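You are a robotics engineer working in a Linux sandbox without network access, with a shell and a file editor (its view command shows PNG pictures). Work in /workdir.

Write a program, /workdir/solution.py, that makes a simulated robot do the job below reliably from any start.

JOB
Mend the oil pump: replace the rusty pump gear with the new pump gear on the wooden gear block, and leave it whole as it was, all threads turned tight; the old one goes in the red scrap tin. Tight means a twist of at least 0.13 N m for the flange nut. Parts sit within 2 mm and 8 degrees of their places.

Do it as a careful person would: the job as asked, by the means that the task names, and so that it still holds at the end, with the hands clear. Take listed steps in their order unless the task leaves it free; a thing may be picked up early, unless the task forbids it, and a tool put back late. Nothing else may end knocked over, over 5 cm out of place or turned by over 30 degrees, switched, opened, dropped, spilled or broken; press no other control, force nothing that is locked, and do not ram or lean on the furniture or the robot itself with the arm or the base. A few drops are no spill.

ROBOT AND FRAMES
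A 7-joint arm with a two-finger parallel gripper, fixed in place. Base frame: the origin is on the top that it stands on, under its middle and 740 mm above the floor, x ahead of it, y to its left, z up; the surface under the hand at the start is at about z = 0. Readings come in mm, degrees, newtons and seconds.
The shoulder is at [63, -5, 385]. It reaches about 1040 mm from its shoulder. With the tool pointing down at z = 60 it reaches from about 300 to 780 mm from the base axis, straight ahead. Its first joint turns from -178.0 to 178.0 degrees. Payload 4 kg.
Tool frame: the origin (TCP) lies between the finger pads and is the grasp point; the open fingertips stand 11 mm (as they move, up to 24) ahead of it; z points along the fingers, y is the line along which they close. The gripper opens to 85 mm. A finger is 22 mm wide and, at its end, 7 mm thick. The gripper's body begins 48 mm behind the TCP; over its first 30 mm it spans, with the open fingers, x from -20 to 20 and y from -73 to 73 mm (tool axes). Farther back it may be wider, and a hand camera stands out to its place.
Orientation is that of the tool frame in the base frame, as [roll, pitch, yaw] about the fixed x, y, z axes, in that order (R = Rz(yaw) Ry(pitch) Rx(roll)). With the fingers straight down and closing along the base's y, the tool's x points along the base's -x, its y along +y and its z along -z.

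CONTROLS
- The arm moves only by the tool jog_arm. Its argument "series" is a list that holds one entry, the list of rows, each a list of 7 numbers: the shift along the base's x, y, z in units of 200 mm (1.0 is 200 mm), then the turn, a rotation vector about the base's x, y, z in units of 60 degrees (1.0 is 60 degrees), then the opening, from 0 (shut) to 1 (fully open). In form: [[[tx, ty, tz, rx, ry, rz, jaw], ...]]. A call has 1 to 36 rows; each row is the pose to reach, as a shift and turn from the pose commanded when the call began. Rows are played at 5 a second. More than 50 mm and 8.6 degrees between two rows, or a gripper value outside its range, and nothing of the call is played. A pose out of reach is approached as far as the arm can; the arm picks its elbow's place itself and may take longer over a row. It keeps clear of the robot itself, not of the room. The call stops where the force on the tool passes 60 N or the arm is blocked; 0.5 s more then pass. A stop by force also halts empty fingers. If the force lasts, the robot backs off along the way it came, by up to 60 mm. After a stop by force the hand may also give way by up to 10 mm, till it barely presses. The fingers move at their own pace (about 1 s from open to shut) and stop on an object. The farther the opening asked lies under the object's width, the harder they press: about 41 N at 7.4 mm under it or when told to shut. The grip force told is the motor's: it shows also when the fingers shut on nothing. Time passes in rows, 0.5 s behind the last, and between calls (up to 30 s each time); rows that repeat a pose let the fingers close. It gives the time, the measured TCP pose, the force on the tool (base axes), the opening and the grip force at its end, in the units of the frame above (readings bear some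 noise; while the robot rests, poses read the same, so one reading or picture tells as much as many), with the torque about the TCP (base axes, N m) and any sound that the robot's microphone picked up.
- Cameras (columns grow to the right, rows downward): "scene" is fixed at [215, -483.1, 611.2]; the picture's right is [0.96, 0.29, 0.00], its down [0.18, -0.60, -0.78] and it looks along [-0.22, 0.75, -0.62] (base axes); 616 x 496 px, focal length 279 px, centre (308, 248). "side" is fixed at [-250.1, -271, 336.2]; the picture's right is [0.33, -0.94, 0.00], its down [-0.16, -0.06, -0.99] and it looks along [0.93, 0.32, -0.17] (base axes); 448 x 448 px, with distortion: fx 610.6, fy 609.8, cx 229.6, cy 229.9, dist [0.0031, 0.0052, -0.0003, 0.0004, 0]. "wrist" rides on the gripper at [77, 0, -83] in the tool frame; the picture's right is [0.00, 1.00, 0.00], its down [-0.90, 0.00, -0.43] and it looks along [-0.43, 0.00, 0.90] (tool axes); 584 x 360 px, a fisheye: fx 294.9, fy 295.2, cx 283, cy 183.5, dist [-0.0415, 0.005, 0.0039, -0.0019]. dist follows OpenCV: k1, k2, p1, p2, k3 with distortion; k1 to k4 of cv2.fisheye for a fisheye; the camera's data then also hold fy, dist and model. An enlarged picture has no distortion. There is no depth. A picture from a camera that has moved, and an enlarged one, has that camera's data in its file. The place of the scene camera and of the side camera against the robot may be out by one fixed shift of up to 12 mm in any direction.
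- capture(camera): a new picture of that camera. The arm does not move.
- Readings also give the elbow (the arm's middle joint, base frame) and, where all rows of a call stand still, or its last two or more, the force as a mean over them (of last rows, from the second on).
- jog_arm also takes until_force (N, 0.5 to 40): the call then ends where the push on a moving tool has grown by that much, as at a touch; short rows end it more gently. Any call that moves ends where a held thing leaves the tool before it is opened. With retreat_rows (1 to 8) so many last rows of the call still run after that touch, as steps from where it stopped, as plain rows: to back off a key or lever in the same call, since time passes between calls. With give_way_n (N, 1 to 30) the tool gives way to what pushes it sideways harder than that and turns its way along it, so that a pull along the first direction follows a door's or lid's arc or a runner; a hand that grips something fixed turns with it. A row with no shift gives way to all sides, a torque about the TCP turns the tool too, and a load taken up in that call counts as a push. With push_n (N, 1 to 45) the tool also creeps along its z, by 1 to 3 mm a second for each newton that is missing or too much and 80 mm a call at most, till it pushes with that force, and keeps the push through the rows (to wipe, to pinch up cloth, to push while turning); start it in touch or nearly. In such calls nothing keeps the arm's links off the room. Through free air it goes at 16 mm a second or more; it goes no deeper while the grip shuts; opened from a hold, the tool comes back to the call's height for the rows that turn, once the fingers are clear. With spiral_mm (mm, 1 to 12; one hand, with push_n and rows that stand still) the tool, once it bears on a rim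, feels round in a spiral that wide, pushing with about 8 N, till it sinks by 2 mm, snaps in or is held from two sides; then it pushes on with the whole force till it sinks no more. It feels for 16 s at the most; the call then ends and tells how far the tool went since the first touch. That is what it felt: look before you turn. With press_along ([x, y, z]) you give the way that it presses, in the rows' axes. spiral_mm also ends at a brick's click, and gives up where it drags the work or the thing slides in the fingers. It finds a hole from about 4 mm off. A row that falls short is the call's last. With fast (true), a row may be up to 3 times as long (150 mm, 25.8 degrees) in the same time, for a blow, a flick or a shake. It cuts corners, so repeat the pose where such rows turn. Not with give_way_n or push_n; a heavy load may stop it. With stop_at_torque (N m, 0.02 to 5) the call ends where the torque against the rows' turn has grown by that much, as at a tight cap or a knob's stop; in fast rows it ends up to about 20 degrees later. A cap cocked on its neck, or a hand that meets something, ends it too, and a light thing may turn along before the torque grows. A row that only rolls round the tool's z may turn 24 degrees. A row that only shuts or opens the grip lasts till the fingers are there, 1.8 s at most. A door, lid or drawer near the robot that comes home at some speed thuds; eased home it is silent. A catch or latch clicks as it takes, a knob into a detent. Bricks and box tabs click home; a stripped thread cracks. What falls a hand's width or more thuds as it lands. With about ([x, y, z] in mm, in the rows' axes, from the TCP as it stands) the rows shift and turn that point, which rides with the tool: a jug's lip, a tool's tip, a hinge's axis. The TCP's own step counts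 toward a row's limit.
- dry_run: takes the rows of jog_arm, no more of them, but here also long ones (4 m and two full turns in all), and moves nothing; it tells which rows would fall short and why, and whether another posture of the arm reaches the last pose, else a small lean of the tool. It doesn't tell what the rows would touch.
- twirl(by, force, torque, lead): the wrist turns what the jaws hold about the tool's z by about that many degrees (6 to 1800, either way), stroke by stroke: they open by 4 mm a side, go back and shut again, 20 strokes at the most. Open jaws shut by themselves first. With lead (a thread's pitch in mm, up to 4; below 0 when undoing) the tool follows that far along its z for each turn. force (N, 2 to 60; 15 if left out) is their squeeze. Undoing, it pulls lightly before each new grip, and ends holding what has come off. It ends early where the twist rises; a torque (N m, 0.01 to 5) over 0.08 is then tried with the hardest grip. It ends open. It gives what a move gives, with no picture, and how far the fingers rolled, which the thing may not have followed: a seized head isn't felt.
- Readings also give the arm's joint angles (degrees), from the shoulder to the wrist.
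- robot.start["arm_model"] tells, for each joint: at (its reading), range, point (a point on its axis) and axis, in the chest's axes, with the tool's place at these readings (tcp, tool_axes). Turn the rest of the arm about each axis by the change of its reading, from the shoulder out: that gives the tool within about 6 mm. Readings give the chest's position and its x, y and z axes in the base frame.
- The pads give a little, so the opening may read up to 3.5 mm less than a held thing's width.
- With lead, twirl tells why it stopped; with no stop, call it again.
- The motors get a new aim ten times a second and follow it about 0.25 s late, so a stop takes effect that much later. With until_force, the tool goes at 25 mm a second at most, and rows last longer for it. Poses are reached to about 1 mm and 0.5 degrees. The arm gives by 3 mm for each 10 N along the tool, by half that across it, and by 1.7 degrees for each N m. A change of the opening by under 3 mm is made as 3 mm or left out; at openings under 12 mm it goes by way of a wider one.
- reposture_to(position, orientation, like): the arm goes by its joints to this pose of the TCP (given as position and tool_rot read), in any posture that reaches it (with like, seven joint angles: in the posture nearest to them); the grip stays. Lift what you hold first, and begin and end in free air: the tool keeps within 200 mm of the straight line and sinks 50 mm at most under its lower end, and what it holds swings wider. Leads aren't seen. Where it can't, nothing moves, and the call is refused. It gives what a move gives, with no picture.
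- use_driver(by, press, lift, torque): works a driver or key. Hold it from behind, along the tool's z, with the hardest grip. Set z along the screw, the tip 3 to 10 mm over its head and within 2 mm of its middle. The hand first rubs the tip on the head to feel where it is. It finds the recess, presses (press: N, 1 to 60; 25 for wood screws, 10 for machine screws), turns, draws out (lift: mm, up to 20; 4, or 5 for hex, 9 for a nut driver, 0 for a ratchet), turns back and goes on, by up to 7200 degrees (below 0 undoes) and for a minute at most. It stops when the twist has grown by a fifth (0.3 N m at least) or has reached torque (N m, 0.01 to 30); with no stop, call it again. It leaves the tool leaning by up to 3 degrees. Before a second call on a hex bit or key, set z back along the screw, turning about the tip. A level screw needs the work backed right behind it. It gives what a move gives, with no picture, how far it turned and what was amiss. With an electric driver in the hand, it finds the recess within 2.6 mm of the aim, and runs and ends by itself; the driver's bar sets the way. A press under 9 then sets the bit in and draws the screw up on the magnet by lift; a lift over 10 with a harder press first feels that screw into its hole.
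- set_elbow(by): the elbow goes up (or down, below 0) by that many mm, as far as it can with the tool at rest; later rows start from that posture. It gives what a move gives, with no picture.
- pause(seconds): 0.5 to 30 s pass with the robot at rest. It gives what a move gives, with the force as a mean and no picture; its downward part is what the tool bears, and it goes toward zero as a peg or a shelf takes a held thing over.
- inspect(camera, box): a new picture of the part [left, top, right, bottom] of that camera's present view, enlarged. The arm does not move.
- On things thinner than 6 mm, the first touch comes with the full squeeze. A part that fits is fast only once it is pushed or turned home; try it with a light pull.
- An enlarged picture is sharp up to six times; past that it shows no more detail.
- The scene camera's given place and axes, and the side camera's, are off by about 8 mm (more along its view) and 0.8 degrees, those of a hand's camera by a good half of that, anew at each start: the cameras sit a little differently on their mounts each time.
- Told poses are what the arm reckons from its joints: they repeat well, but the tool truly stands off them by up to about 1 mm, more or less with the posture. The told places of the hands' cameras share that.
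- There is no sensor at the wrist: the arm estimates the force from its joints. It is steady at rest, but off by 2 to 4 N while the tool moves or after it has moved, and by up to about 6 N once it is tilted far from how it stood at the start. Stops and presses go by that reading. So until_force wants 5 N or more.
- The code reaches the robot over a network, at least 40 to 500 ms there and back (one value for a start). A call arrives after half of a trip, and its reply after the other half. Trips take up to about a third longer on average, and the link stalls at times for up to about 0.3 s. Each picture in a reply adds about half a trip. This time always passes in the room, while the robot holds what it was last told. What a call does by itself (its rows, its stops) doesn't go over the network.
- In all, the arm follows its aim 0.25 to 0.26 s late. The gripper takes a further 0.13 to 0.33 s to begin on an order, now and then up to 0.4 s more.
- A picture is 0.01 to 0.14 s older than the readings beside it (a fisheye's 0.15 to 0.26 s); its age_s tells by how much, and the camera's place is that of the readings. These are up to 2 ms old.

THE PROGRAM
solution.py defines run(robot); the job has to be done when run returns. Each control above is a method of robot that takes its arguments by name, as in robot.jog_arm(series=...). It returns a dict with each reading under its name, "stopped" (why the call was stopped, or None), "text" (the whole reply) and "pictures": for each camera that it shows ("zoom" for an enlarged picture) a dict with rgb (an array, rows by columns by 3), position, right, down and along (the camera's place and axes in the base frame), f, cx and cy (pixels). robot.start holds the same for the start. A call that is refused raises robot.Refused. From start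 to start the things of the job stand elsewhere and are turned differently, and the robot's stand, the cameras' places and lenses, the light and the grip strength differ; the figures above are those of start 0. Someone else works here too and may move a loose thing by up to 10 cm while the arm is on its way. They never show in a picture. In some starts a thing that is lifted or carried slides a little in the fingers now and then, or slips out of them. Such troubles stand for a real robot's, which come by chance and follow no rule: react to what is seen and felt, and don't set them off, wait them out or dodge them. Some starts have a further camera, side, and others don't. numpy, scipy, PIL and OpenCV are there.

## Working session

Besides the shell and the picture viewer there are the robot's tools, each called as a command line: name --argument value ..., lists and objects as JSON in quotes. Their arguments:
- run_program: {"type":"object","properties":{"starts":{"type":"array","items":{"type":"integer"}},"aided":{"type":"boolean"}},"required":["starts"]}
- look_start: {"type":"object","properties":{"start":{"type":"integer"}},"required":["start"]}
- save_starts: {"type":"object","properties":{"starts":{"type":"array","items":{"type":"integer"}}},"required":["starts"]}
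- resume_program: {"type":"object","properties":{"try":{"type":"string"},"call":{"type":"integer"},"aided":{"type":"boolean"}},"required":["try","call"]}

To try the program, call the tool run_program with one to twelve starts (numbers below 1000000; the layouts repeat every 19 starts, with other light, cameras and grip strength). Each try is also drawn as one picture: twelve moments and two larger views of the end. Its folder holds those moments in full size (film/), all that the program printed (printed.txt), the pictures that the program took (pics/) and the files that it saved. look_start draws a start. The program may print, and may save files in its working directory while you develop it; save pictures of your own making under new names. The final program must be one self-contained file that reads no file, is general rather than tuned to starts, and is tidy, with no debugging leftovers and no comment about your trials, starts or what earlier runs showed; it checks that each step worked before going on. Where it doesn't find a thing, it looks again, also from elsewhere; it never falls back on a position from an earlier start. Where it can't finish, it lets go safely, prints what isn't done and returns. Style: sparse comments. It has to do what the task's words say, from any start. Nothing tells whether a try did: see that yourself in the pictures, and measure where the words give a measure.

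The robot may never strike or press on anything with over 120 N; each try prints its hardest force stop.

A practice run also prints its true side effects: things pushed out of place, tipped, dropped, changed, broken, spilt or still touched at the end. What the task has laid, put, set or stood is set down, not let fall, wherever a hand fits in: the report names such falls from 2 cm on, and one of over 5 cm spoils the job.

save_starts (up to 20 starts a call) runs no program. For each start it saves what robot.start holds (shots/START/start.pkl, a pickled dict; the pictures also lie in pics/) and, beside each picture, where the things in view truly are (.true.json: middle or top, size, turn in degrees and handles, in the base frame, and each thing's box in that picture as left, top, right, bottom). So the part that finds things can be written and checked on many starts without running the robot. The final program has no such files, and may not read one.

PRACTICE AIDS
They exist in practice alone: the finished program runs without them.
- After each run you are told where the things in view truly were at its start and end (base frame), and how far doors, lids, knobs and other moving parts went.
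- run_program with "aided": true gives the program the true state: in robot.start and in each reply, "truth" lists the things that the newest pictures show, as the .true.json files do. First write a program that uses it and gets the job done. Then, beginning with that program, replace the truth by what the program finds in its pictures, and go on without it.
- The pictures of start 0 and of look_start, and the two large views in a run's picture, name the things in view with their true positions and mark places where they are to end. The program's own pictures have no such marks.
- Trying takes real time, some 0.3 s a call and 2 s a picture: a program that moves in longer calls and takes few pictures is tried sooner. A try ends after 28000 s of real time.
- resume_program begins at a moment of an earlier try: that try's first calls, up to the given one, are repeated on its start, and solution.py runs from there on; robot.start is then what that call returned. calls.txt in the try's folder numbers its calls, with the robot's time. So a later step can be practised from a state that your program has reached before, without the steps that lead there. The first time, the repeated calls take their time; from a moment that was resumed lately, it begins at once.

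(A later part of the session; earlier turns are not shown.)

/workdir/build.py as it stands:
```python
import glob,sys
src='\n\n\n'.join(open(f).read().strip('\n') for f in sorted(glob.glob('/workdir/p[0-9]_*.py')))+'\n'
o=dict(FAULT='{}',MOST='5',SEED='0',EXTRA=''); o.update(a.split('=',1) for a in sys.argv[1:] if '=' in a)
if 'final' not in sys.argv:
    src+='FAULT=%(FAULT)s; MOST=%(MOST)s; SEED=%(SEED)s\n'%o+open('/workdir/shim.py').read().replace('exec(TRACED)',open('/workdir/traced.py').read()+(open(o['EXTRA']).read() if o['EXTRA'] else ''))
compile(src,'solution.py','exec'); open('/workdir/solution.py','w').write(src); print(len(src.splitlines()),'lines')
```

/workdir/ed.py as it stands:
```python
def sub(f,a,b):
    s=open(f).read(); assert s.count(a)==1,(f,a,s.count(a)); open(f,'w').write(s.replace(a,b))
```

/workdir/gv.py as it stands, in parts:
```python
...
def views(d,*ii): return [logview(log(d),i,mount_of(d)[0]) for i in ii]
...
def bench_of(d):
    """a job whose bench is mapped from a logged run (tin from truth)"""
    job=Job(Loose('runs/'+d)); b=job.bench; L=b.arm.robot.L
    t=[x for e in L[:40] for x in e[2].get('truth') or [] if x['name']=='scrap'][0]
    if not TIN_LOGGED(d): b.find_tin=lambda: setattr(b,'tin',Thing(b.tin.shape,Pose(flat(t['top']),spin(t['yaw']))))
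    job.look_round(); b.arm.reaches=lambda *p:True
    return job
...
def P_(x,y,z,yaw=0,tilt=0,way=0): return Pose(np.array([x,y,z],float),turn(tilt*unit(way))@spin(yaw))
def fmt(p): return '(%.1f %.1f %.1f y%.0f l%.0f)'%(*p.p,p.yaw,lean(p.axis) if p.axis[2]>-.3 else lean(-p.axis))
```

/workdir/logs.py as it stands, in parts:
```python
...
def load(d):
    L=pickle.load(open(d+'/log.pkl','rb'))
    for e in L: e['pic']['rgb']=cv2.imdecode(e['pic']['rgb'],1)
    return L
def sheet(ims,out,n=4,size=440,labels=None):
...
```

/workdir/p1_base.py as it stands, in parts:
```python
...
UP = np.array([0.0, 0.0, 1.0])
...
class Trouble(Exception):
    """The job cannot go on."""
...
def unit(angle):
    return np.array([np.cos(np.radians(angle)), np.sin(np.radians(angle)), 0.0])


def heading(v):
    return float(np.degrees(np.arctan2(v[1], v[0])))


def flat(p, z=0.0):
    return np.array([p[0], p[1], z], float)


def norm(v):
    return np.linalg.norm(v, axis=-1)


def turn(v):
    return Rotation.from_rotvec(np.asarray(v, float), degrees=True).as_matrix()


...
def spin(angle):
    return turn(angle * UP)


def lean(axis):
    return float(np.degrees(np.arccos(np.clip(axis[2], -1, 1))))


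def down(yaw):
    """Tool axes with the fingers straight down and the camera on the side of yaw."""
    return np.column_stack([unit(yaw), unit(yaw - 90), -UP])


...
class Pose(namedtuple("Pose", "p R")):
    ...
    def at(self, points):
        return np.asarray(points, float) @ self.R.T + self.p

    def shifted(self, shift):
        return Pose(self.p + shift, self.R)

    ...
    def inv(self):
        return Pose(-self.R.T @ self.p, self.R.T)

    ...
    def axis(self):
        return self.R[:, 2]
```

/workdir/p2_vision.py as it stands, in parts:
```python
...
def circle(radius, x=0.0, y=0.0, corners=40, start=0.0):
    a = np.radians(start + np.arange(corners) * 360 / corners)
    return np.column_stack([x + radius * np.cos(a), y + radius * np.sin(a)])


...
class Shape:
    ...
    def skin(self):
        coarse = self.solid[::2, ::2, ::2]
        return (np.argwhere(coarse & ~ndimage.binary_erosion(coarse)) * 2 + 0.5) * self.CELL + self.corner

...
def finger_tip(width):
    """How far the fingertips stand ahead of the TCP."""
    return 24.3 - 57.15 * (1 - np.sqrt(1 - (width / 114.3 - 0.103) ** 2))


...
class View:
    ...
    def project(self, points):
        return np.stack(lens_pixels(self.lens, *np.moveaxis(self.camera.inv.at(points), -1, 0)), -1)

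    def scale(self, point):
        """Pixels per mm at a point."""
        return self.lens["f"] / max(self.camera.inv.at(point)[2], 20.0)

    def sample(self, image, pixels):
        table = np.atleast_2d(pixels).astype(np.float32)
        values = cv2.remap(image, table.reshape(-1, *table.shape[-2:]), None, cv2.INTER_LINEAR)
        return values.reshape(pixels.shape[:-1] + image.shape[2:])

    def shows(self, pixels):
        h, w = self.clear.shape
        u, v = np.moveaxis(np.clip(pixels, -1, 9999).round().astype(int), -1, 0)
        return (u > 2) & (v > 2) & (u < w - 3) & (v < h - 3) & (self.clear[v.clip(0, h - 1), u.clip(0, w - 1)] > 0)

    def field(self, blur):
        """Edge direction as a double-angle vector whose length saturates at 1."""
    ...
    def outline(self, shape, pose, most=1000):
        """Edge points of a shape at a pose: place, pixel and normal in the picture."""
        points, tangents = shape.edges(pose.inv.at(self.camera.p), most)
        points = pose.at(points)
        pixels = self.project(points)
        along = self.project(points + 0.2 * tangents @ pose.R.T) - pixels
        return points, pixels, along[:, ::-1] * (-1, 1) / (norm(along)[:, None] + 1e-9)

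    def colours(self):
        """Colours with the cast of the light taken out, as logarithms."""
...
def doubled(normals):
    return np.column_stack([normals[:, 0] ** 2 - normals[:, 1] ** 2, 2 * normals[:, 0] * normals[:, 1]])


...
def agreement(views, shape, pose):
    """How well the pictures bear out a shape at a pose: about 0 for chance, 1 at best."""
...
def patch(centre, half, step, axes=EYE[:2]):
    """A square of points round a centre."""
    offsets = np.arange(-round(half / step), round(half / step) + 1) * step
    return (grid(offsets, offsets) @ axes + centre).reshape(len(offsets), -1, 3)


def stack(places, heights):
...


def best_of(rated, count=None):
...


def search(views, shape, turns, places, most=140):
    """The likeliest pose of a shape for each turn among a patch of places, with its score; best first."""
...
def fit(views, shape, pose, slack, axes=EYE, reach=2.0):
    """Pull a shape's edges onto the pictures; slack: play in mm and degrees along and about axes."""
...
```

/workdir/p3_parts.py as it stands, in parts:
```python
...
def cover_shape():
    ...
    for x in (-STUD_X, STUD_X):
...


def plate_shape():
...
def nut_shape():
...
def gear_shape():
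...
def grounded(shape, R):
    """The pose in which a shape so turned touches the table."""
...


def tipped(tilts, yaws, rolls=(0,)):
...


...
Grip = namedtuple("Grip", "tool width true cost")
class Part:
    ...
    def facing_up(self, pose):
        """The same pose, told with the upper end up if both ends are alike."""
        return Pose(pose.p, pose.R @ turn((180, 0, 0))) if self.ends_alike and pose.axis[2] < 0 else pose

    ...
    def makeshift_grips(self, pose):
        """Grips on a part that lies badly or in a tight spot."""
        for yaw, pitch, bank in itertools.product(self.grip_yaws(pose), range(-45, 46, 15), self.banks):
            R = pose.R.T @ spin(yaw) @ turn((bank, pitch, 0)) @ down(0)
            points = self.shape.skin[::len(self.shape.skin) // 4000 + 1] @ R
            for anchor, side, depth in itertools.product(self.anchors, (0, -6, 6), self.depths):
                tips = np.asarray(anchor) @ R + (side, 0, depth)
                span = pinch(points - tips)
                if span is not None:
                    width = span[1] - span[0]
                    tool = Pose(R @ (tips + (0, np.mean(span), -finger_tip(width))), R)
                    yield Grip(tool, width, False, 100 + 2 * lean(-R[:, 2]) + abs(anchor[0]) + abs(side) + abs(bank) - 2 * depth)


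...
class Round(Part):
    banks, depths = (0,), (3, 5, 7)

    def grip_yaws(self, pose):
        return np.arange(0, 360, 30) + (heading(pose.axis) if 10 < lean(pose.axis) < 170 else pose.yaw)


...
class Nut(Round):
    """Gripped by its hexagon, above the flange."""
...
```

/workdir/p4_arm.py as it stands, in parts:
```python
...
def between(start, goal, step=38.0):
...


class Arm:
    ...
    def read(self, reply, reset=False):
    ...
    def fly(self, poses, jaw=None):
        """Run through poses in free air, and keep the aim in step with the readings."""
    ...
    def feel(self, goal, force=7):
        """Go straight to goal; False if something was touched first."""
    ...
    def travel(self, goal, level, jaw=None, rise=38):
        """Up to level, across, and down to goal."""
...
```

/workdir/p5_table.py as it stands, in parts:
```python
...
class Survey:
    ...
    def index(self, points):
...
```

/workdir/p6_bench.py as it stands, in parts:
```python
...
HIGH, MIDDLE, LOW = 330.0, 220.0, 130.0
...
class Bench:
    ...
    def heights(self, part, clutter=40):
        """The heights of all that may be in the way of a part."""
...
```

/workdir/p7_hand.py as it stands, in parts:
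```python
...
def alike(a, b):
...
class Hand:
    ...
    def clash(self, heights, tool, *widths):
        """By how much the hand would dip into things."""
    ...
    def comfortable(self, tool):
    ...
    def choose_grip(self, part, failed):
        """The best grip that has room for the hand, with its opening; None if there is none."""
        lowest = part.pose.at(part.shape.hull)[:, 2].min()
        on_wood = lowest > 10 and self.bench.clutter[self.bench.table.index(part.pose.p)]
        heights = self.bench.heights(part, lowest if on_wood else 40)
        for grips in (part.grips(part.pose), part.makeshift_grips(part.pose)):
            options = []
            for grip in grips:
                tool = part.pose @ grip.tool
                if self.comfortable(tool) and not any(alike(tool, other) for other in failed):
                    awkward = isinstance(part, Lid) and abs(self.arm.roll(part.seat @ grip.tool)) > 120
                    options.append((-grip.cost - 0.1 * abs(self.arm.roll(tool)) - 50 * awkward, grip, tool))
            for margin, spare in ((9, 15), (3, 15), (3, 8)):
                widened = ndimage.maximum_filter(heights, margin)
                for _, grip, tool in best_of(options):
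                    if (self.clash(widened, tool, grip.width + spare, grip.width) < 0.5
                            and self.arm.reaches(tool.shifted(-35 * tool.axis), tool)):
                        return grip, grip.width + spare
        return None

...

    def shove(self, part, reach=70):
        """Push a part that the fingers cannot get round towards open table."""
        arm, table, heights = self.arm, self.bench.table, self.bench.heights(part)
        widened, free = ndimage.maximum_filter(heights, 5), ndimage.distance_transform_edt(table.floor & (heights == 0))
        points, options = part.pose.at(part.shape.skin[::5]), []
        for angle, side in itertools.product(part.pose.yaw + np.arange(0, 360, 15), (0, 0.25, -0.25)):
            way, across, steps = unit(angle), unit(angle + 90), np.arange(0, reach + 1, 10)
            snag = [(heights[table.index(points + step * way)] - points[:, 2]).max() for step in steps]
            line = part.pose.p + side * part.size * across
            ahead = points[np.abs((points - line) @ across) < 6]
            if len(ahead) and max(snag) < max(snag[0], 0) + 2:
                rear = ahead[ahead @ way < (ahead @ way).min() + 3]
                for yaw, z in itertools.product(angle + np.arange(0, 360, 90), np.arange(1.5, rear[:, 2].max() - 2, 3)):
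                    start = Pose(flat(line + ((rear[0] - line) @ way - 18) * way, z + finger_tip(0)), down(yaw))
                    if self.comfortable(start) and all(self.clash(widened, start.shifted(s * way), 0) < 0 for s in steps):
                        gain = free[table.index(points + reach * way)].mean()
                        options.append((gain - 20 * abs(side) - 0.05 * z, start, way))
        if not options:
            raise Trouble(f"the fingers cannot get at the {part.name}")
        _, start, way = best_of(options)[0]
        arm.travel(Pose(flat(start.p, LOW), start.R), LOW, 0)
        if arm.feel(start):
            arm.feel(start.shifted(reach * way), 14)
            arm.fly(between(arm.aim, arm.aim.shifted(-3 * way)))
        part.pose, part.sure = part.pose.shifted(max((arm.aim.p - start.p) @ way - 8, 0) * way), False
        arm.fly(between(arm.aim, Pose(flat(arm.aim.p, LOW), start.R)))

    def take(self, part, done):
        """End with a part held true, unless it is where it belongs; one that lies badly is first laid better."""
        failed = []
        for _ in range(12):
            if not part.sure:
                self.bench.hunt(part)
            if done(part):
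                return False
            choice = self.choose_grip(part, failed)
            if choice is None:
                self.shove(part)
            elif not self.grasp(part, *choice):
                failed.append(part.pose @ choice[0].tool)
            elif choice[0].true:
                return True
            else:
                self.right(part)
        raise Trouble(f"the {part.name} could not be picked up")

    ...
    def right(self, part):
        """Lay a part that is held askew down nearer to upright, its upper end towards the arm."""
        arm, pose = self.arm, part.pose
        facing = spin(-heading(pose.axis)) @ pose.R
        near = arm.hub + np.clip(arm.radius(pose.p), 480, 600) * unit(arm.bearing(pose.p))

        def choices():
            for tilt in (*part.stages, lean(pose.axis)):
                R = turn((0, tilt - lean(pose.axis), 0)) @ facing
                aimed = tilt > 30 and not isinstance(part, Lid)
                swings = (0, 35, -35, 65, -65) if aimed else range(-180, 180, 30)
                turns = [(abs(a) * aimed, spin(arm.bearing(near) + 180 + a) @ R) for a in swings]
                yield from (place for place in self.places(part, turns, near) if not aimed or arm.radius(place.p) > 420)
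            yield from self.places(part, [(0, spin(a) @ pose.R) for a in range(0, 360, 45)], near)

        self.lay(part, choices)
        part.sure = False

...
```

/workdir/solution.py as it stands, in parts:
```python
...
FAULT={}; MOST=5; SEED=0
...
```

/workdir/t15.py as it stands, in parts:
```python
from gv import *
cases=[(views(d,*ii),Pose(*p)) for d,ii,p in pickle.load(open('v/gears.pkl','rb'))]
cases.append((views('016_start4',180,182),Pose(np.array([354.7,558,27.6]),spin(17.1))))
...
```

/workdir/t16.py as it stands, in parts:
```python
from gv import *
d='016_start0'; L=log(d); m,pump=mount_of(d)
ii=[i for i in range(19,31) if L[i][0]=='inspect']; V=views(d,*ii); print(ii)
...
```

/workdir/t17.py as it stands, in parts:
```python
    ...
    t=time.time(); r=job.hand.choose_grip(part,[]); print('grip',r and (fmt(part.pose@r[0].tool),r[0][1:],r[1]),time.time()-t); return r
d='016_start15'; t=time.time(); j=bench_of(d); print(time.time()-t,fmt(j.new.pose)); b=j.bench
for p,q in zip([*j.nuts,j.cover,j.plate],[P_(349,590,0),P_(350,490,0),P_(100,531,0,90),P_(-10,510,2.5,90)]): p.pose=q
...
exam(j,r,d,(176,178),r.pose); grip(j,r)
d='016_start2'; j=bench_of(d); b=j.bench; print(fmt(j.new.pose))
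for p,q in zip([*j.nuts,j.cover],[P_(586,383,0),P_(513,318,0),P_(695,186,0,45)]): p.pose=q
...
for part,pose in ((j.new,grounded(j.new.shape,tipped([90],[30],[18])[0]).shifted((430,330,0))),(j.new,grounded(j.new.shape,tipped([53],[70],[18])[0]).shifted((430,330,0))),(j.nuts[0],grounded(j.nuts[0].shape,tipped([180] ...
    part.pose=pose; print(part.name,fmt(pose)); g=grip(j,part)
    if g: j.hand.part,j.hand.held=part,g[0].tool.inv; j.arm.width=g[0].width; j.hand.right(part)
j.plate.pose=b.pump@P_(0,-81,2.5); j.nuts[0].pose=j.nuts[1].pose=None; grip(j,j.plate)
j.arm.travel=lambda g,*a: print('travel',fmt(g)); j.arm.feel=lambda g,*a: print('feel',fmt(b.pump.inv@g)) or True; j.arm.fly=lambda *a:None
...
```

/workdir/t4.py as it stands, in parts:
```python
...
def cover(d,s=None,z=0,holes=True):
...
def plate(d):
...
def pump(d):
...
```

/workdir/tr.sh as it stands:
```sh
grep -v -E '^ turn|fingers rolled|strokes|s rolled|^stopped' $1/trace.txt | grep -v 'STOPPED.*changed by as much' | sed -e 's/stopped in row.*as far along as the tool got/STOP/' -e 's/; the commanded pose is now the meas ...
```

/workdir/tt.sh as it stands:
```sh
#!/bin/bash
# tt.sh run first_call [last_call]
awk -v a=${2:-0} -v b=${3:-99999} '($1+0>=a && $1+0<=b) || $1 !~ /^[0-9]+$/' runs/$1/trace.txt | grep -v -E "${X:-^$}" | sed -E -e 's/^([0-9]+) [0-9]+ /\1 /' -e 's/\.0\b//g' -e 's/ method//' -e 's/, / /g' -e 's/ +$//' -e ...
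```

```bash
cd /workdir; python - <<'E'
from ed import sub
sub('p3_parts.py','''        """The same pose, told with the upper end up if both ends are alike."""
        return Pose(pose.p, pose.R @ turn((180, 0, 0))) if self.ends_alike and pose.axis[2] < 0 else pose''','''        """The same pose, told with the upper end up, or else towards the arm, if both ends are alike."""
        flip = self.ends_alike and pose.axis @ (UP - 0.25 * unit(heading(pose.p))) < 0
        return Pose(pose.p, pose.R @ turn((180, 0, 0))) if flip else pose''')
sub('p3_parts.py','banks, depths = (0,), (3, 5, 7)','banks, depths = (0,), (1, 3, 5, 7)')
sub('p3_parts.py',"+ abs(side) + abs(bank) - 2 * depth)","+ abs(side) + abs(bank) - 2 * depth)")
s=open('t17.py').read()
a=s.index("d='016_start15'"); b=s.index("d='016_start2'")
s=s[:a]+s[b:]
s=s.replace("part.pose=pose; print","part.pose=part.facing_up(pose); print").replace("j.plate.pose=b.pump@P_(0,-81,2.5);","j.cover.pose=None; j.plate.pose=b.pump@P_(0,-81,2.5);")
s=s.replace("j.plate.pose=b","""
part=j.nuts[0]; part.pose=grounded(part.shape,tipped([98],[200],[0])[0]).shifted((430,390,0)); H=b.heights(part)
for g in sorted(part.makeshift_grips(part.pose),key=lambda g:g.cost)[:12]:
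    tool=part.pose@g.tool; print(round(g.cost),fmt(tool),g.width.round(1),j.hand.comfortable(tool),j.hand.clash(H,tool,g.width+15,g.width).round(1))
j.plate.pose=b""".replace('\n','\n',1)).replace("j.cover.pose=None; \n","j.cover.pose=None\n")
open('t17.py','w').write(s)
E
time python t17.py | sed 's/np.float64//g'
```

```text
(428.8 301.7 28.2 y21 l0)
examine True (526.6 379.0 8.1 y39 l14) 0.8678179767592041 0.36235761642456055
grip ('(537.6 388.0 22.2 y39 l15)', ((52.89936480134094), False, 146.3302039510744), (67.89936480134094)) 2.041024684906006
set_down (495.1 415.7 9.4 y38 l14) (506.2 424.6 23.4 y38 l15)
new gear (430.0 330.0 19.9 y120 l90)
grip ('(419.9 325.1 31.1 y30 l45)', ((37.946238519124904), False, 176.00000000000003), (52.946238519124904)) 2.237995147705078
set_down (385.1 385.7 22.0 y-167 l53) (382.9 384.8 37.7 y42 l8)
new gear (430.0 330.0 22.0 y98 l53)
grip ('(439.4 355.3 50.9 y70 l30)', ((11.697689656746478), False, 132.00000000000006), (26.697689656746476)) 2.120460033416748
set_down (385.1 385.7 28.0 y60 l0) (380.1 381.1 66.9 y42 l23)
flange nut (430.0 390.0 12.0 y-128 l0)
grip ('(437.3 399.0 26.1 y52 l30)', ((19.000000000000004), False, 398.0), (34.0)) 0.6215400695800781
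set_down (615.1 -164.3 16.3 y52 l101) (607.2 -154.8 29.7 y-91 l51)
flange nut (430.0 390.0 11.1 y20 l98)
grip ('(409.8 391.4 25.2 y-10 l45)', ((20.091291510923508), False, 212.93824599626808), (35.09129151092351)) 0.3773207664489746
set_down (425.1 415.7 11.7 y47 l101) (405.9 407.4 24.8 y15 l48)
flange nut (609.6 323.8 10.0 y45 l0)
grip ('(601.1 332.0 36.9 y-45 l15)', ((17.0), False, 134.00000000000014), (32.0)) 0.6526637077331543
set_down (485.1 275.7 0.0 y75 l0) (473.6 278.5 26.9 y-15 l15)
192 (412.9 384.0 22.4 y-160 l45) 19.0 False 6.0
192 (412.9 384.0 22.4 y20 l45) 19.0 True 6.0
196 (411.6 383.6 23.9 y-160 l45) 19.0 False 5.8
196 (411.6 383.6 23.9 y20 l45) 19.0 True 5.8
198 (416.9 385.5 26.7 y-160 l45) 19.0 False 5.8
198 (408.9 382.6 18.2 y-160 l45) 19.0 False 7.2
198 (408.9 382.6 18.2 y20 l45) 19.0 True 7.2
198 (416.9 385.5 26.7 y20 l45) 19.0 True 5.8
200 (410.3 383.1 25.3 y-160 l45) 19.0 False 4.0
200 (410.3 383.1 25.3 y20 l45) 19.0 True 4.0
202 (415.6 385.0 28.1 y-160 l45) 19.0 False 5.6
202 (415.6 385.0 28.1 y20 l45) 19.0 True 5.6
grip None 7.876512289047241Traceback (most recent call last):
  File "/workdir/t17.py", line 23, in <module>
    t=time.time(); j.hand.shove(j.plate); print(time.time()-t)
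                   ~~~~~~~~~~~~^^^^^^^^^
  File "/workdir/p7_hand.py", line 91, in shove
    raise Trouble(f"the fingers cannot get at the {part.name}")
replay.Trouble: the fingers cannot get at the wear plate

real	0m39.934s
user	0m41.925s
sys	0m1.515s
```

```bash
cd /workdir; python - <<'E'
from ed import sub
s=open('p7_hand.py').read()
a=s.index('    def shove'); b=s.index('    def take')
s=s[:a]+'''    def pushes(self, part):
        """Where shut fingers could start a push on a part and by how much to go, each with a merit."""
        table, heights = self.bench.table, self.bench.heights(part)
        widened, free = ndimage.maximum_filter(heights, 5), ndimage.distance_transform_edt(table.floor & (heights == 0))
        points = part.pose.at(part.shape.skin[::5])
        for angle, reach, side in itertools.product(part.pose.yaw + np.arange(0, 360, 15), (75, 45), (0, 0.25, -0.25, 0.5, -0.5)):
            way, across = unit(angle), unit(angle + 90)
            shifts = np.linspace(0, reach * way, 8)
            snags = [(heights[table.index(points + shift)] - points[:, 2]).max() for shift in shifts[:-1]]
            line = part.pose.p + side * part.size * across
            ahead = points[np.abs((points - line) @ across) < 6]
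            if len(ahead) and max(snags) < max(snags[0], 0) + 2:
                rear = ahead[ahead @ way < (ahead @ way).min() + 3]
                foot = line + ((rear[0] - line) @ way - 17) * way
                for z, yaw in itertools.product(np.arange(1.5, rear[:, 2].max() - 1.5, 3), angle + np.arange(0, 360, 45)):
                    start = Pose(flat(foot, z + finger_tip(0)), down(yaw))
                    if self.comfortable(start) and all(self.clash(widened, start.shifted(s), 0) < 0 for s in shifts):
                        yield free[table.index(points + shifts[-1])].mean() - 20 * abs(side), start, shifts[-1]
                        break

    def shove(self, part):
        """Push a part that the fingers cannot get round towards open table."""
        arm, pushes = self.arm, best_of(self.pushes(part))
        if not pushes:
            raise Trouble(f"the fingers cannot get at the {part.name}")
        _, start, shift = pushes[0]
        arm.travel(Pose(flat(start.p, LOW), start.R), LOW, 0)
        if arm.feel(start):
            arm.feel(start.shifted(shift), 14)
            arm.fly([arm.aim.shifted(-0.05 * shift)])
        part.pose, part.sure = part.pose.shifted(0.8 * flat(arm.aim.p - start.p)), False
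        arm.fly(between(arm.aim, Pose(flat(arm.aim.p, LOW), start.R)))

'''+s[b:]
open('p7_hand.py','w').write(s)
E
cat > t17.py <<'E'
from gv import *
import time
def grip(job,part):
    t=time.time(); r=job.hand.choose_grip(part,[]); print(' grip',r and (fmt(part.pose@r[0].tool),round(r[0].width),round(r[0].cost)),round(time.time()-t)); return r
d='016_start2'; j=bench_of(d); b=j.bench
def sd(pose): print(' set_down',fmt(pose),lean(pose.axis).__round__(),fmt(pose@j.hand.held.inv)); return True
j.hand.set_down=sd; j.arm.travel=lambda g,*a: None; j.arm.feel=lambda g,*a: print(' feel',fmt(b.pump.inv@g)) or True; j.arm.fly=lambda *a:None
N=j.nuts[0]; G=j.new
T=lambda part,t,y,r,p: grounded(part.shape,tipped([t],[y],[r])[0]).shifted(p)
for part,pose in ((G,T(G,90,30,18,(430,330,0))),(G,T(G,90,130,18,(430,330,0))),(G,b.pump@T(G,90,0,18,(40,48,10))),(N,T(N,180,70,18,(430,390,0))),(N,T(N,98,200,0,(430,390,0))),(N,T(N,98,30,0,(430,390,0))),(N,T(N,98,130,30,(430,390,0))),(j.plate,b.pump@P_(0,81,2.5)),(j.plate,b.pump@P_(0,-81,2.5)),(j.cover,b.pump@P_(0,58,10)),(j.plate,b.pump@P_(0,50,30,0,55,180))):
    for p in b.parts: p.pose=None
    part.pose=part.facing_up(pose); print(part.name,fmt(pose),round(lean(pose.axis))); g=grip(j,part)
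    try:
        if g: j.hand.part,j.hand.held=part,g[0].tool.inv; j.arm.width=g[0].width; j.hand.right(part)
        else: j.hand.shove(part)
    except Trouble as e: print(e)
E
time python t17.py | sed 's/np.float64//g'
```

```text
new gear (430.0 330.0 19.9 y120 l90) 90
 grip ('(419.9 325.1 31.1 y30 l45)', 38, 176) 2
 set_down (465.1 385.7 22.0 y-167 l53) 53 (462.9 384.8 37.7 y42 l8)
new gear (430.0 330.0 19.9 y-140 l90) 90
 grip ('(419.7 333.3 30.8 y-20 l45)', 41, 190) 2
 set_down (465.1 385.7 22.0 y-110 l53) 53 (468.3 380.9 36.2 y63 l21)
new gear (609.6 337.9 29.9 y135 l90) 90
 grip ('(582.8 340.2 36.4 y-15 l45)', 43, 231) 3
 set_down (525.1 355.7 22.8 y-177 l53) 53 (505.8 367.9 38.4 y-9 l39)
flange nut (430.0 390.0 12.0 y-128 l0) 180
 grip ('(423.6 381.4 25.2 y52 l45)', 19, 370) 0
 set_down (585.1 -124.3 12.0 y94 l0) 180 (584.2 -113.6 25.2 y-86 l45)
flange nut (430.0 390.0 11.1 y20 l98) 98
 grip ('(416.9 385.5 26.7 y20 l45)', 19, 198) 0
 set_down (425.1 385.7 7.1 y107 l30) 30 (427.9 376.9 25.8 y-73 l23)
flange nut (430.0 390.0 11.1 y-150 l98) 98
 grip ('(443.6 397.6 26.9 y30 l30)', 19, 226) 0
 set_down (425.1 385.7 5.5 y47 l15) 15 (415.8 375.5 22.8 y47 l53)
flange nut (430.0 390.0 10.6 y-126 l98) 98
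 grip ('(418.6 396.8 26.1 y-20 l45)', 21, 211) 0
 set_down (425.1 385.7 10.6 y-25 l101) 101 (419.0 373.1 25.4 y78 l48)
wear plate (558.0 333.2 2.5 y45 l0) 0
 grip None 8
 feel (-86.2 72.4 25.5 y75 l0)
 feel (-21.2 109.9 25.5 y75 l0)
wear plate (672.2 218.2 2.5 y45 l0) 0
 grip None 8
 feel (-84.2 -73.5 25.5 y15 l0)
 feel (-45.2 -96.0 25.5 y15 l0)
pump cover (574.2 316.9 10.0 y45 l0) 0
 grip ('(564.8 334.8 39.3 y45 l30)', 41, 190) 3
there is no room to put the pump cover down
wear plate (579.8 311.2 30.0 y45 l55) 55
 grip None 1
 feel (-86.0 41.5 34.5 y-60 l0)
 feel (-21.1 79.0 34.5 y-60 l0)
real	1m9.210s
user	1m11.135s
sys	0m1.383s
```

```bash
cd /workdir; python - <<'E'
from ed import sub
sub('p3_parts.py','''                    yield Grip(tool, width, False, 100 + 2 * lean(-R[:, 2]) + abs(anchor[0]) + abs(side) + abs(bank) - 2 * depth)''','''                    cost = 2 * lean(-R[:, 2]) + abs(anchor[0]) + abs(side) + abs(bank) - 2 * depth + width / 2
                    yield Grip(tool, width, False, cost)''')
sub('p7_hand.py','''        facing = spin(-heading(pose.axis)) @ pose.R
''','''        facing = spin(-heading(pose.axis - 0.2 * (lean(pose.axis) > 150) * arm.aim.axis)) @ pose.R
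''')
sub('p7_hand.py','''        heights = self.bench.heights(part, lowest if on_wood else 40)
''','''        heights = np.maximum(self.bench.heights(part, lowest if on_wood else 40), lowest - 4)
''')
E
time python t17.py | sed 's/np.float64//g' | head -22; python build.py 'FAULT={"Nut":0.3,"Lid":0.3,"Gear":0.3}' MOST=4
```

```text
new gear (430.0 330.0 19.9 y120 l90) 90
 grip ('(398.2 311.8 33.6 y30 l45)', 11, 86) 2
 set_down (465.1 385.7 22.0 y-167 l53) 53 (449.3 371.8 55.0 y42 l8)
new gear (430.0 330.0 19.9 y-140 l90) 90
 grip ('(419.7 333.3 30.8 y-20 l45)', 41, 111) 2
 set_down (465.1 385.7 22.0 y-110 l53) 53 (468.3 380.9 36.2 y63 l21)
new gear (609.6 337.9 29.9 y135 l90) 90
 grip ('(582.8 340.2 36.4 y-15 l45)', 43, 152) 3
 set_down (525.1 355.7 22.8 y-177 l53) 53 (505.8 367.9 38.4 y-9 l39)
flange nut (430.0 390.0 12.0 y-128 l0) 180
 grip ('(423.6 381.4 25.2 y52 l45)', 19, 280) 0
 set_down (425.1 385.7 18.0 y178 l60) 120 (426.1 394.0 32.8 y26 l27)
flange nut (430.0 390.0 11.1 y20 l98) 98
 grip ('(416.9 385.5 26.7 y20 l45)', 19, 107) 0
 set_down (425.1 385.7 7.1 y107 l30) 30 (427.9 376.9 25.8 y-73 l23)
flange nut (430.0 390.0 11.1 y-150 l98) 98
 grip ('(443.6 397.6 26.9 y30 l30)', 19, 136) 0
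 set_down (425.1 385.7 5.5 y47 l15) 15 (415.8 375.5 22.8 y47 l53)
flange nut (430.0 390.0 10.6 y-126 l98) 98
 grip ('(418.6 396.8 26.1 y-20 l45)', 21, 121) 0
 set_down (425.1 385.7 10.6 y-25 l101) 101 (419.0 373.1 25.4 y78 l48)
wear plate (558.0 333.2 2.5 y45 l0) 0
1642 lines
real	1m8.714s
user	1m10.760s
sys	0m1.307s
```

run_program --starts '[0,5]' --aided true

```text
start 0: the program ran to its end; ended at 1029 s after 476 calls; force stops 0; side effects: none; picture: runs/017_start0/film.png
truly, at the start (base frame, mm): pump gear middle [325.0, 103.0, 28.0], turned 9.0 degrees; brass wear plate middle [474.0, 134.0, 55.0], turned -135.0 degrees; pump cover middle [474.0, 134.0, 69.0], turned -135.0 degrees; flange nut middle [513.0, 174.0, 82.0], turned -135.0 degrees; flange nut middle [434.0, 95.0, 82.0], turned -135.0 degrees; scrap top [512.0, 3.0, 4.0], turned -141.0 degrees; ribbed wooden rest middle [647.0, 258.0, 8.0], turned -135.0 degrees
truly, at the end (base frame, mm): pump gear middle [461.0, 122.0, 42.0], turned 27.0 degrees; brass wear plate middle [473.0, 135.0, 55.0], turned -135.0 degrees; pump cover middle [474.0, 135.0, 69.0], turned -135.0 degrees; flange nut middle [513.0, 174.0, 82.0], turned -165.0 degrees; flange nut middle [434.0, 95.0, 82.0], turned 55.0 degrees; rusty pump gear middle [513.0, 2.0, 32.0], turned -134.0 degrees; scrap top [512.0, 3.0, 4.0], turned -141.0 degrees; wooden gear block middle [332.0, 35.0, 13.0], turned -135.0 degrees; red scrap tin middle [512.0, 3.0, 18.0], turned -141.0 degrees; black lock washer middle [293.0, -96.0, 19.0], turned 8.0 degrees; distance sleeve middle [233.0, -35.0, 15.0], turned -25.0 degrees; oil pump leaflet middle [617.0, -171.0, 133.0], turned -136.0 degrees; ribbed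 wooden rest middle [647.0, 258.0, 8.0], turned -135.0 degrees; needle bearing middle [233.0, -156.0, 22.0], turned -124.0 degrees; yellow-ringed gear middle [173.0, -95.0, 18.0], turned -36.0 degrees; left gear board middle [233.0, -156.0, 9.0], turned -135.0 degrees
The pump is mended.

start 5: the program ran to its end; ended at 453 s after 216 calls; force stops 0; side effects: none; picture: runs/017_start5/film.png
truly, at the start (base frame, mm): pump gear middle [509.0, 281.0, 28.0], turned -51.0 degrees; brass wear plate middle [545.0, 205.0, 55.0], turned -135.0 degrees; pump cover middle [545.0, 205.0, 69.0], turned -135.0 degrees; flange nut middle [584.0, 245.0, 82.0], turned -135.0 degrees; flange nut middle [505.0, 165.0, 82.0], turned -135.0 degrees; scrap top [484.0, 23.0, 4.0], turned -136.0 degrees; red scrap tin middle [484.0, 23.0, 18.0], turned -136.0 degrees; black lock washer middle [364.0, -25.0, 19.0], turned 8.0 degrees; red-ringed gear middle [364.0, -145.0, 22.0], turned -113.0 degrees; wooden gear block middle [403.0, 106.0, 13.0], turned -135.0 degrees; oil pump leaflet middle [826.0, 61.0, 133.0], turned -138.0 degrees; needle bearing middle [304.0, -85.0, 22.0], turned -124.0 degrees; distance sleeve middle [304.0, 35.0, 15.0], turned -25.0 degrees; left gear board middle [304.0, -85.0, 9.0], turned -135.0 degrees; mainshaft nut middle [304.0, -205.0, 16.0], turned -135.0 degrees; yellow-ringed gear middle [244.0, -25.0, 18.0], turned -36.0 degrees
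truly, at the end (base frame, mm): pump gear middle [509.0, 281.0, 28.0], turned -51.0 degrees; brass wear plate middle [545.0, 205.0, 55.0], turned -135.0 degrees; pump cover middle [545.0, 205.0, 69.0], turned -135.0 degrees; flange nut middle [593.0, 270.0, 16.0], turned -122.0 degrees; flange nut middle [505.0, 165.0, 82.0], turned -135.0 degrees; scrap top [484.0, 23.0, 4.0], turned -136.0 degrees; oil pump leaflet middle [839.0, 48.0, 133.0], turned -134.0 degrees; red scrap tin middle [484.0, 23.0, 18.0], turned -136.0 degrees; black lock washer middle [364.0, -25.0, 19.0], turned 8.0 degrees; wooden gear block middle [403.0, 106.0, 13.0], turned -135.0 degrees; red-ringed gear middle [364.0, -145.0, 22.0], turned -113.0 degrees; needle bearing middle [304.0, -85.0, 22.0], turned -124.0 degrees; distance sleeve middle [304.0, 35.0, 15.0], turned -25.0 degrees; left gear board middle [304.0, -85.0, 9.0], turned -135.0 degrees; ribbed wooden rest middle [718.0, 329.0, 8.0], turned -135.0 degrees; mainshaft nut middle [304.0, -205.0, 16.0], turned -135.0 degrees
Stopped: the fingers cannot get at the flange nut. Not done: taking off the first nut, taking off the second nut, taking off the cover, taking off the wear plate, scrapping the rusty gear, fitting the new gear, fitting the wear plate, fitting the cover, tightening the first nut, tightening the second nut.
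```

```bash
cd /workdir; cat > moved.py <<'E'
"""things that moved although not handled"""
import pickle,sys,glob,numpy as np
for d in sorted(glob.glob('runs/'+sys.argv[1]+'*')):
    L=pickle.load(open(d+'/log.pkl','rb')); last={}; out=[]; pos=None
    for i,e in enumerate(L):
        pos=e[2].get('position',pos)
        for t in e[2].get('truth') or []:
            n=t['name']
            if any(k in n for k in('pump gear','flange nut','pump cover','wear plate')) or 'centre' not in t: continue
            c=np.array(t['centre'])
            if n in last and 2<np.linalg.norm(c-last[n][1])<150: out.append('%s %d->%d by %.0f %s %s'%(n,last[n][0],i,np.linalg.norm(c-last[n][1]),e[3][-4:-1],pos))
            last[n]=(i,c)
    if out: print(d,*out[:4],sep='\n  ')
E
python moved.py 01[5-7]; X="confirm True|check_hold|! touch" ./tt.sh 017_start5 0; X="confirm True|check_hold|! touch|read_nut|twirl|set_down.*True|choose_grip.*True" ./tt.sh 017_start0 0 | head -60
```

```text
runs/016_start15
  oil pump leaflet 201->202 by 11 ['hover', 'travel', 'fly'] [467.8, 426.7, 129.9]
runs/017_start5
  oil pump leaflet 139->140 by 6 ['grasp', 'travel', 'fly'] [628.5, 2.2, 59.9]
  oil pump leaflet 199->200 by 5 ['hover', 'travel', 'fly'] [629.9, -38.8, 130.8]
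  oil pump leaflet 205->206 by 5 ['hover', 'travel', 'fly'] [740.8, 65.9, 129.7]
3 find_pump  -> P(548.4 204.4 0 y44.9 l0) cpu4
18 tiles [548.4 204.4 0] 330.00
29 calibrate  -> [P(544.7 204.8 0 y44.9 l0) P(0.4 -33 -106.5 y-0.1 l0)]
31 map_table 3 41754
31 guesses 5 60 0.56 P(509.7 280.6 28.4 y21.3 l1) 0.49 P(741.4 54.1 42 y-178.1 l91) 0.43 P(794.1 -61.3 23.5 y-16.3 l49) 0.56
31 undo_nut flange nut
33  read_nut True P(584.3 244.4 76.5 y45.6 l0) true(584 245 82 y-135 l0) 0.65
74  transfer flange nut
76  FAULT row 2 of 9 T(573.5 309.5 128.2 y136 l0)
76  set_down raised Slipped()
76  lose flange nut
78  hunt flange nut
82  examine P(565.5 341.8 0 y45.3 l0) False P(565.5 341.8 0 y45.3 l0) true(593 270 16 y-122 l180) true(505 165 82 y-135 l0) 0.15
97  tiles [565.5 341.8 0] 220.00
97  guesses 5 72 0.40 P(576.7 167 21.2 y-34.8 l101) 0.39 P(407.5 150.8 19 y46.8 l92) 0.39 P(504.3 236.1 16.4 y42.4 l89) 0.40
101  examine P(576.7 167 21.2 y-34.8 l101) True P(556 177.5 78.8 y36.9 l83) true(505 165 82 y-135 l0) 0.47
102  choose_grip T(567.4 165.5 97.9 y-46 l30) False w19 o34
104  confirm False P(556 177.5 78.8 y36.9 l83) true(505 165 82 y-135 l0) -0.02
104  hunt flange nut
108  examine P(556 177.5 78.8 y36.9 l83) False P(556 177.5 78.8 y36.9 l83) true(505 165 82 y-135 l0) true(593 270 16 y-122 l180) 0.36
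112  examine P(584.3 244.4 91 y44.9 l0) False P(556 177.5 78.8 y36.9 l83) true(505 165 82 y-135 l0) true(593 270 16 y-122 l180) 0.35
127  tiles [556 177.5 78.8] 220.00
127  guesses 5 72 0.38 P(636.2 -2.6 36.6 y10.3 l88) 0.30 P(485.3 306.2 -1.3 y139.9 l95) 0.26 P(491.9 300.9 13.6 y113.3 l94) 0.38
131  examine P(636.2 -2.6 36.6 y10.3 l88) True P(633.6 -7.3 5.2 y-60.3 l95) true(505 165 82 y-135 l0) 0.47
132  choose_grip T(617.9 0.4 25.3 y-18 l45) False w20 o35
134  confirm False P(633.6 -7.3 5.2 y-60.3 l95) true(505 165 82 y-135 l0) 0.23
134  hunt flange nut
138  examine P(633.6 -7.3 5.2 y-60.3 l95) True P(628.8 2.7 5.4 y10.1 l86) true(505 165 82 y-135 l0) 0.46
139  choose_grip T(628.7 2.6 24.9 y-47 l0) False w19 o34
141  confirm False P(628.8 2.7 5.4 y10.1 l86) true(505 165 82 y-135 l0) 0.02
141  hunt flange nut
145  examine P(628.8 2.7 5.4 y10.1 l86) False P(628.8 2.7 5.4 y10.1 l86) true(505 165 82 y-135 l0) true(593 270 16 y-122 l180) 0.33
160  tiles [628.8 2.7 5.4] 220.00
160  guesses 5 72 0.45 P(451.3 208.6 10.9 y-114.1 l97) 0.42 P(726.1 200.6 24.9 y92.7 l81) 0.39 P(432 121.4 28.7 y-118.4 l104) 0.45
164  examine P(451.3 208.6 10.9 y-114.1 l97) False P(628.8 2.7 5.4 y10.1 l86) true(505 165 82 y-135 l0) true(593 270 16 y-122 l180) 0.27
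168  examine P(726.1 200.6 24.9 y92.7 l81) False P(628.8 2.7 5.4 y10.1 l86) true(505 165 82 y-135 l0) true(593 270 16 y-122 l180) 0.30
168  guesses 1 72 0.35 P(515.7 75.3 39.9 y158.2 l100) 0.35
172  examine P(515.7 75.3 39.9 y158.2 l100) False P(628.8 2.7 5.4 y10.1 l86) true(505 165 82 y-135 l0) true(593 270 16 y-122 l180) 0.37
172  guesses 5 318 0.43 P(370.1 28.8 12.3 y7.7 l52) 0.43 P(726.2 203.6 20.1 y25.7 l77) 0.42 P(441.7 127.2 24.2 y28.8 l66) 0.43
176  examine P(370.1 28.8 12.3 y7.7 l52) False P(628.8 2.7 5.4 y10.1 l86) true(505 165 82 y-135 l0) true(593 270 16 y-122 l180) 0.29
180  examine P(726.2 203.6 20.1 y25.7 l77) False P(628.8 2.7 5.4 y10.1 l86) true(505 165 82 y-135 l0) true(593 270 16 y-122 l180) 0.31
180  guesses 1 318 0.47 P(464.9 49.9 5.1 y29.8 l55) 0.47
184  examine P(464.9 49.9 5.1 y29.8 l55) False P(628.8 2.7 5.4 y10.1 l86) true(505 165 82 y-135 l0) true(593 270 16 y-122 l180) 0.32
199  tiles [544.7 204.8 0] 330.00
199  guesses 5 72 0.61 P(629.6 -39.8 39.1 y-172.6 l98) 0.56 P(740.8 65.5 35.9 y-50.5 l88) 0.27 P(670 -55.4 8.8 y127.1 l96) 0.61
203  examine P(629.6 -39.8 39.1 y-172.6 l98) False P(628.8 2.7 5.4 y10.1 l86) true(505 165 82 y-135 l0) true(593 270 16 y-122 l180) 0.39
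207  examine P(740.8 65.5 35.9 y-50.5 l88) False P(628.8 2.7 5.4 y10.1 l86) true(505 165 82 y-135 l0) true(593 270 16 y-122 l180) 0.35
207  guesses 1 72 0.48 P(486.8 71.7 17.2 y-3.4 l92) 0.48
211  examine P(486.8 71.7 17.2 y-3.4 l92) False P(628.8 2.7 5.4 y10.1 l86) true(505 165 82 y-135 l0) true(593 270 16 y-122 l180) 0.37
211  guesses 5 318 0.61 P(637.4 -27.1 38.3 y63.8 l77) 0.49 P(743.7 61.7 23.4 y-46.2 l89) 0.40 T(662.5 -13.8 31.7 y87 l54) 0.61
215  examine P(637.4 -27.1 38.3 y63.8 l77) True P(659 -21.3 6.9 y45.8 l84) true(505 165 82 y-135 l0) 0.43
215  choose_grip None
215  shove flange nut
215  shove raised Trouble('the fingers cannot get at the flange nut')
215  transfer raised Trouble('the fingers cannot get at the flange nut')
215 undo_nut raised Trouble('the fingers cannot get at the flange nut')
3 find_pump  -> P(472.5 137.6 0 y44.7 l0) cpu6
18 tiles [472.5 137.6 0] 330.00
29 calibrate  -> [P(474 134.9 0 y45.3 l0) P(1.6 -35.9 -109.5 y-0.5 l1)]
44 tiles [328 349.9 0] 330.00
46 map_table 6 47479
46 guesses 5 60 0.35 P(327.4 102.6 28.4 y9.8 l2) 0.18 P(705.8 188.9 22.2 y-109.6 l96) 0.17 P(551.3 -106.6 19 y-19.9 l57) 0.35
46 undo_nut flange nut
89  transfer flange nut
91  FAULT row 8 of 9 T(484 304.9 42.2 y136 l0)
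91  set_down raised Slipped()
91  lose flange nut
93  hunt flange nut
97  examine P(484.3 304.9 0 y46.4 l0) True P(481.5 307.4 -0.4 y-10.6 l2) true(481 307 6 y49 l0) 0.64
105  FAULT row 6 of 13 T(481.3 308.5 115.9 y20 l2)
105  set_down raised Slipped()
105  lose flange nut
107  hunt flange nut
111  examine P(481.5 307.6 0.3 y-9.8 l2) False P(481.5 307.6 0.3 y-9.8 l2) true(491 290 9 y26 l94) true(434 95 82 y-135 l0) 0.39
126  tiles [481.5 307.6 0.3] 220.00
126  guesses 5 72 0.36 P(497.3 286.2 6.8 y-134.9 l100) 0.22 P(300 73.8 7.9 y-119.5 l100) 0.20 P(711.9 162 9.1 y-42 l91) 0.36
130  examine P(497.3 286.2 6.8 y-134.9 l100) True P(494.9 284.9 10.9 y-14.7 l98) true(491 290 9 y26 l94) 0.55
131  choose_grip T(484.9 293.5 26.4 y-30 l45) False w20 o35
136  right flange nut
139  ! touch  [455.6 304.4 26.5] w22.4
141  hunt flange nut
145  examine P(464 314.9 11.6 y70 l101) True P(463.6 314.2 8.4 y99.2 l92) true(458 311 9 y121 l96) 0.53
146  choose_grip T(451.6 307.1 24.5 y31 l45) False w19 o34
151  right flange nut
153  ! None thud [468.6 318.9 126.8] w35.6
153  FAULT row 14 of 23 T(466.1 317.4 126.6 y36 l5)
153  set_down raised Slipped()
153  right raised Slipped()
153  lose flange nut
155  hunt flange nut
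159  examine P(464.5 314.9 6.1 y-147.8 l36) False P(464.5 314.9 6.1 y-147.8 l36) true(375 340 9 y-1 l99) true(434 95 82 y-135 l0) 0.08
174  tiles [464.5 314.9 6.1] 220.00
174  guesses 5 72 0.38 P(371.2 345.7 9.4 y18.1 l99) 0.35 T(530.6 64.3 42 y-142 l60) 0.24 P(300.3 79.4 10.8 y59.9 l95) 0.38
178  examine P(371.2 345.7 9.4 y18.1 l99) True P(375.3 347 9 y85.3 l99) true(375 340 9 y-1 l99) 0.55
179  choose_grip T(376.3 333.2 24.4 y95 l45) False w19 o34
184  right flange nut
187  ! touch  [387.6 345.5 27.3] w20.0
189  hunt flange nut
193  examine P(384 354.9 7.2 y109.6 l30) True P(385.6 353.3 -0.6 y-14.8 l2) true(385 353 6 y-136 l0) 0.65
202  ! touch  [483.6 305.3 28.1] w16.8
204 undo_nut flange nut
247  transfer flange nut
250  ! touch  [395.1 -54.5 28.2] w16.8
252 transfer pump cover
260  ! None thud [374.3 224.7 124.2] w72.4
260  FAULT row 6 of 12 T(400.8 206.5 124 y45 l0)
260  set_down raised Slipped()
260  lose pump cover
262  hunt pump cover
266  examine P(374.4 224.7 0.2 y45.4 l0) True P(394.1 207.8 -0.7 y48 l1) true(393 208 11 y-133 l0) 0.83
269  confirm False P(394.1 207.8 -0.7 y48 l1) true(367 276 11 y-132 l0) 0.07
269  hunt pump cover
273  examine P(394.1 207.8 -0.7 y48 l1) False P(394.1 207.8 -0.7 y48 l1) true(367 276 11 y-132 l0) 0.34
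288  tiles [394.1 207.8 -0.7] 220.00
288  guesses 5 36 0.87 P(367.4 275.4 0.1 y48.7 l2) 0.87 P(367.3 275.4 0.3 y48.7 l1) 0.17 P(181.4 356.3 -7.3 y48.1 l4) 0.87
292  examine P(367.4 275.4 0.1 y48.7 l2) True P(367.5 276.3 -1 y48.9 l0) true(367 276 11 y-132 l0) 0.83
```

```bash
cd /workdir
cat > t18.py <<'E'
from gv import *
import time
N=nut_shape(); G=gear_shape()
def centred(views,shape,pose):
    tot=cnt=want=0
    for view in views:
        _,px,nm=view.outline(shape,pose); seen=view.shows(px)
        if seen.sum()>3:
            d=doubled(nm[seen]); w=d-d.mean(0)*0.9
            tot+=(view.sample(view.field(max(1,.2*view.scale(pose.p))),px[seen])*w).sum()/(d*w).sum()*seen.sum()
        cnt+=seen.sum(); want+=len(seen)
    return tot/max(cnt,.4*want,1)
def tint(views,shape,pose):
    return [round(float(np.percentile(norm((lambda c:c-c.mean(-1,keepdims=True))(v.sample(v.colours(),v.project(pose.at(shape.skin[::10]))))),70)),2) for v in views]
C=[('017_start5',101,(556,177.5,78.8),0),('017_start5',131,(633.6,-7.3,5.2),0),('017_start5',138,(628.8,2.7,5.4),0),('017_start5',215,(659,-21.3,6.9),0),('017_start0',130,(494.9,284.9,10.9),1),('017_start0',145,(463.6,314.2,8.4),1),('017_start0',178,(375.3,347,9),1),('017_start0',193,(385.6,353.3,0),1),('017_start0',97,(481.5,307.4,0),1)]
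ims=[];out=[]
for d,i,p,ok in C:
    V=views(d,i-2,i); c=[fit(V,N,q,(3,3,3,8,8,8)) for _,q in search(V,N,Nut.rests+Nut.odd_rests,stack(patch(np.array(p,float),4,1.3),(-2,0,2)))[:10]]
    a=max(c,key=lambda q:agreement(V,N,q)); b=max(c,key=lambda q:centred(V,N,q)); out.append((d,i,tuple(b),ok))
    print(ok,fmt(a),round(lean(a.axis)),'%.2f %.2f'%(agreement(V,N,a),centred(V,N,b)),round(lean(b.axis)),tint(V,N,b))
    if ok and len(ims)<8:
      for v in V:
        im=v.rgb.copy(); _,px,nm=v.outline(N,b); s=(v.sample(v.field(max(1,.2*v.scale(b.p))),px)*doubled(nm)).sum(1)
        for u,k in zip(px,s): cv2.circle(im,tuple((u*16).astype(int).tolist()),14,(0,255,0) if k>0.45 else (255,255,0) if k>0.15 else (255,0,0),-1,shift=4)
        c=v.project(b.at((0,0,6))).astype(int); h=int(16*v.scale(b.p)); ims.append(im[max(c[1]-h,0):c[1]+h,max(c[0]-h,0):c[0]+h])
pickle.dump(out,open('v/nuts.pkl','wb'))
for d,ii,p in pickle.load(open('v/gears.pkl','rb')): V=views(d,*ii); p=Pose(*p); print('gear %.2f %.2f'%(agreement(V,G,p),centred(V,G,p)),tint(V,G,p))
V=views('016_start2',226,228); S=plate_shape(); p=max([fit(V,S,P_(526.6,379,8.1,38.7,14,w),(3,3,3,8,8,8)) for w in(38,218)],key=lambda p:agreement(V,S,p)); print('plate %.2f %.2f'%(agreement(V,S,p),centred(V,S,p)),tint(V,S,p))
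V=views('016_start0',215,217); S=cover_shape()
for p in (P_(474.6,134.6,57,44.5),P_(499.5,159.6,57,45)): p=fit(V,S,p,(3,3,3,3,3,3)); print('cover %.2f %.2f'%(agreement(V,S,p),centred(V,S,p)),tint(V,S,p))
sheet(ims,'v/a.png',4,330)
E
time python t18.py
```

```text
0 (559.9 181.4 80.8 y44 l96) 96 0.59 0.41 96 [0.02, 0.0]
0 (633.7 -7.8 -0.4 y-71 l95) 95 0.51 0.38 95 [0.01, 0.2]
0 (629.3 2.9 -1.2 y31 l89) 89 0.51 0.39 89 [0.2, 0.01]
0 (658.9 -21.4 6.8 y46 l83) 83 0.42 0.30 83 [0.21, 0.23]
1 (494.9 284.9 10.9 y-17 l98) 98 0.54 0.56 98 [0.02, 0.02]
1 (463.7 314.1 8.8 y78 l95) 95 0.53 0.53 95 [0.03, 0.02]
1 (375.3 347.0 9.0 y86 l99) 99 0.55 0.56 99 [0.04, 0.03]
1 (385.6 353.4 -0.6 y45 l2) 2 0.65 0.66 2 [0.02, 0.01]
1 (481.5 307.4 -0.4 y-10 l2) 2 0.64 0.65 2 [0.01, 0.02]
gear 0.51 0.51 [0.04, 0.03]
gear 0.44 0.45 [0.02, 0.03]
gear 0.42 0.43 [0.02, 0.02]
gear 0.43 0.43 [0.65, 0.64]
gear 0.38 0.39 [0.6, 0.63]
plate 0.87 0.87 [0.75, 0.7]
cover 0.73 0.73 [0.01, 0.02]
cover 0.34 0.31 [0.01, 0.02]
real	0m36.938s
user	0m40.683s
sys	0m1.786s
```

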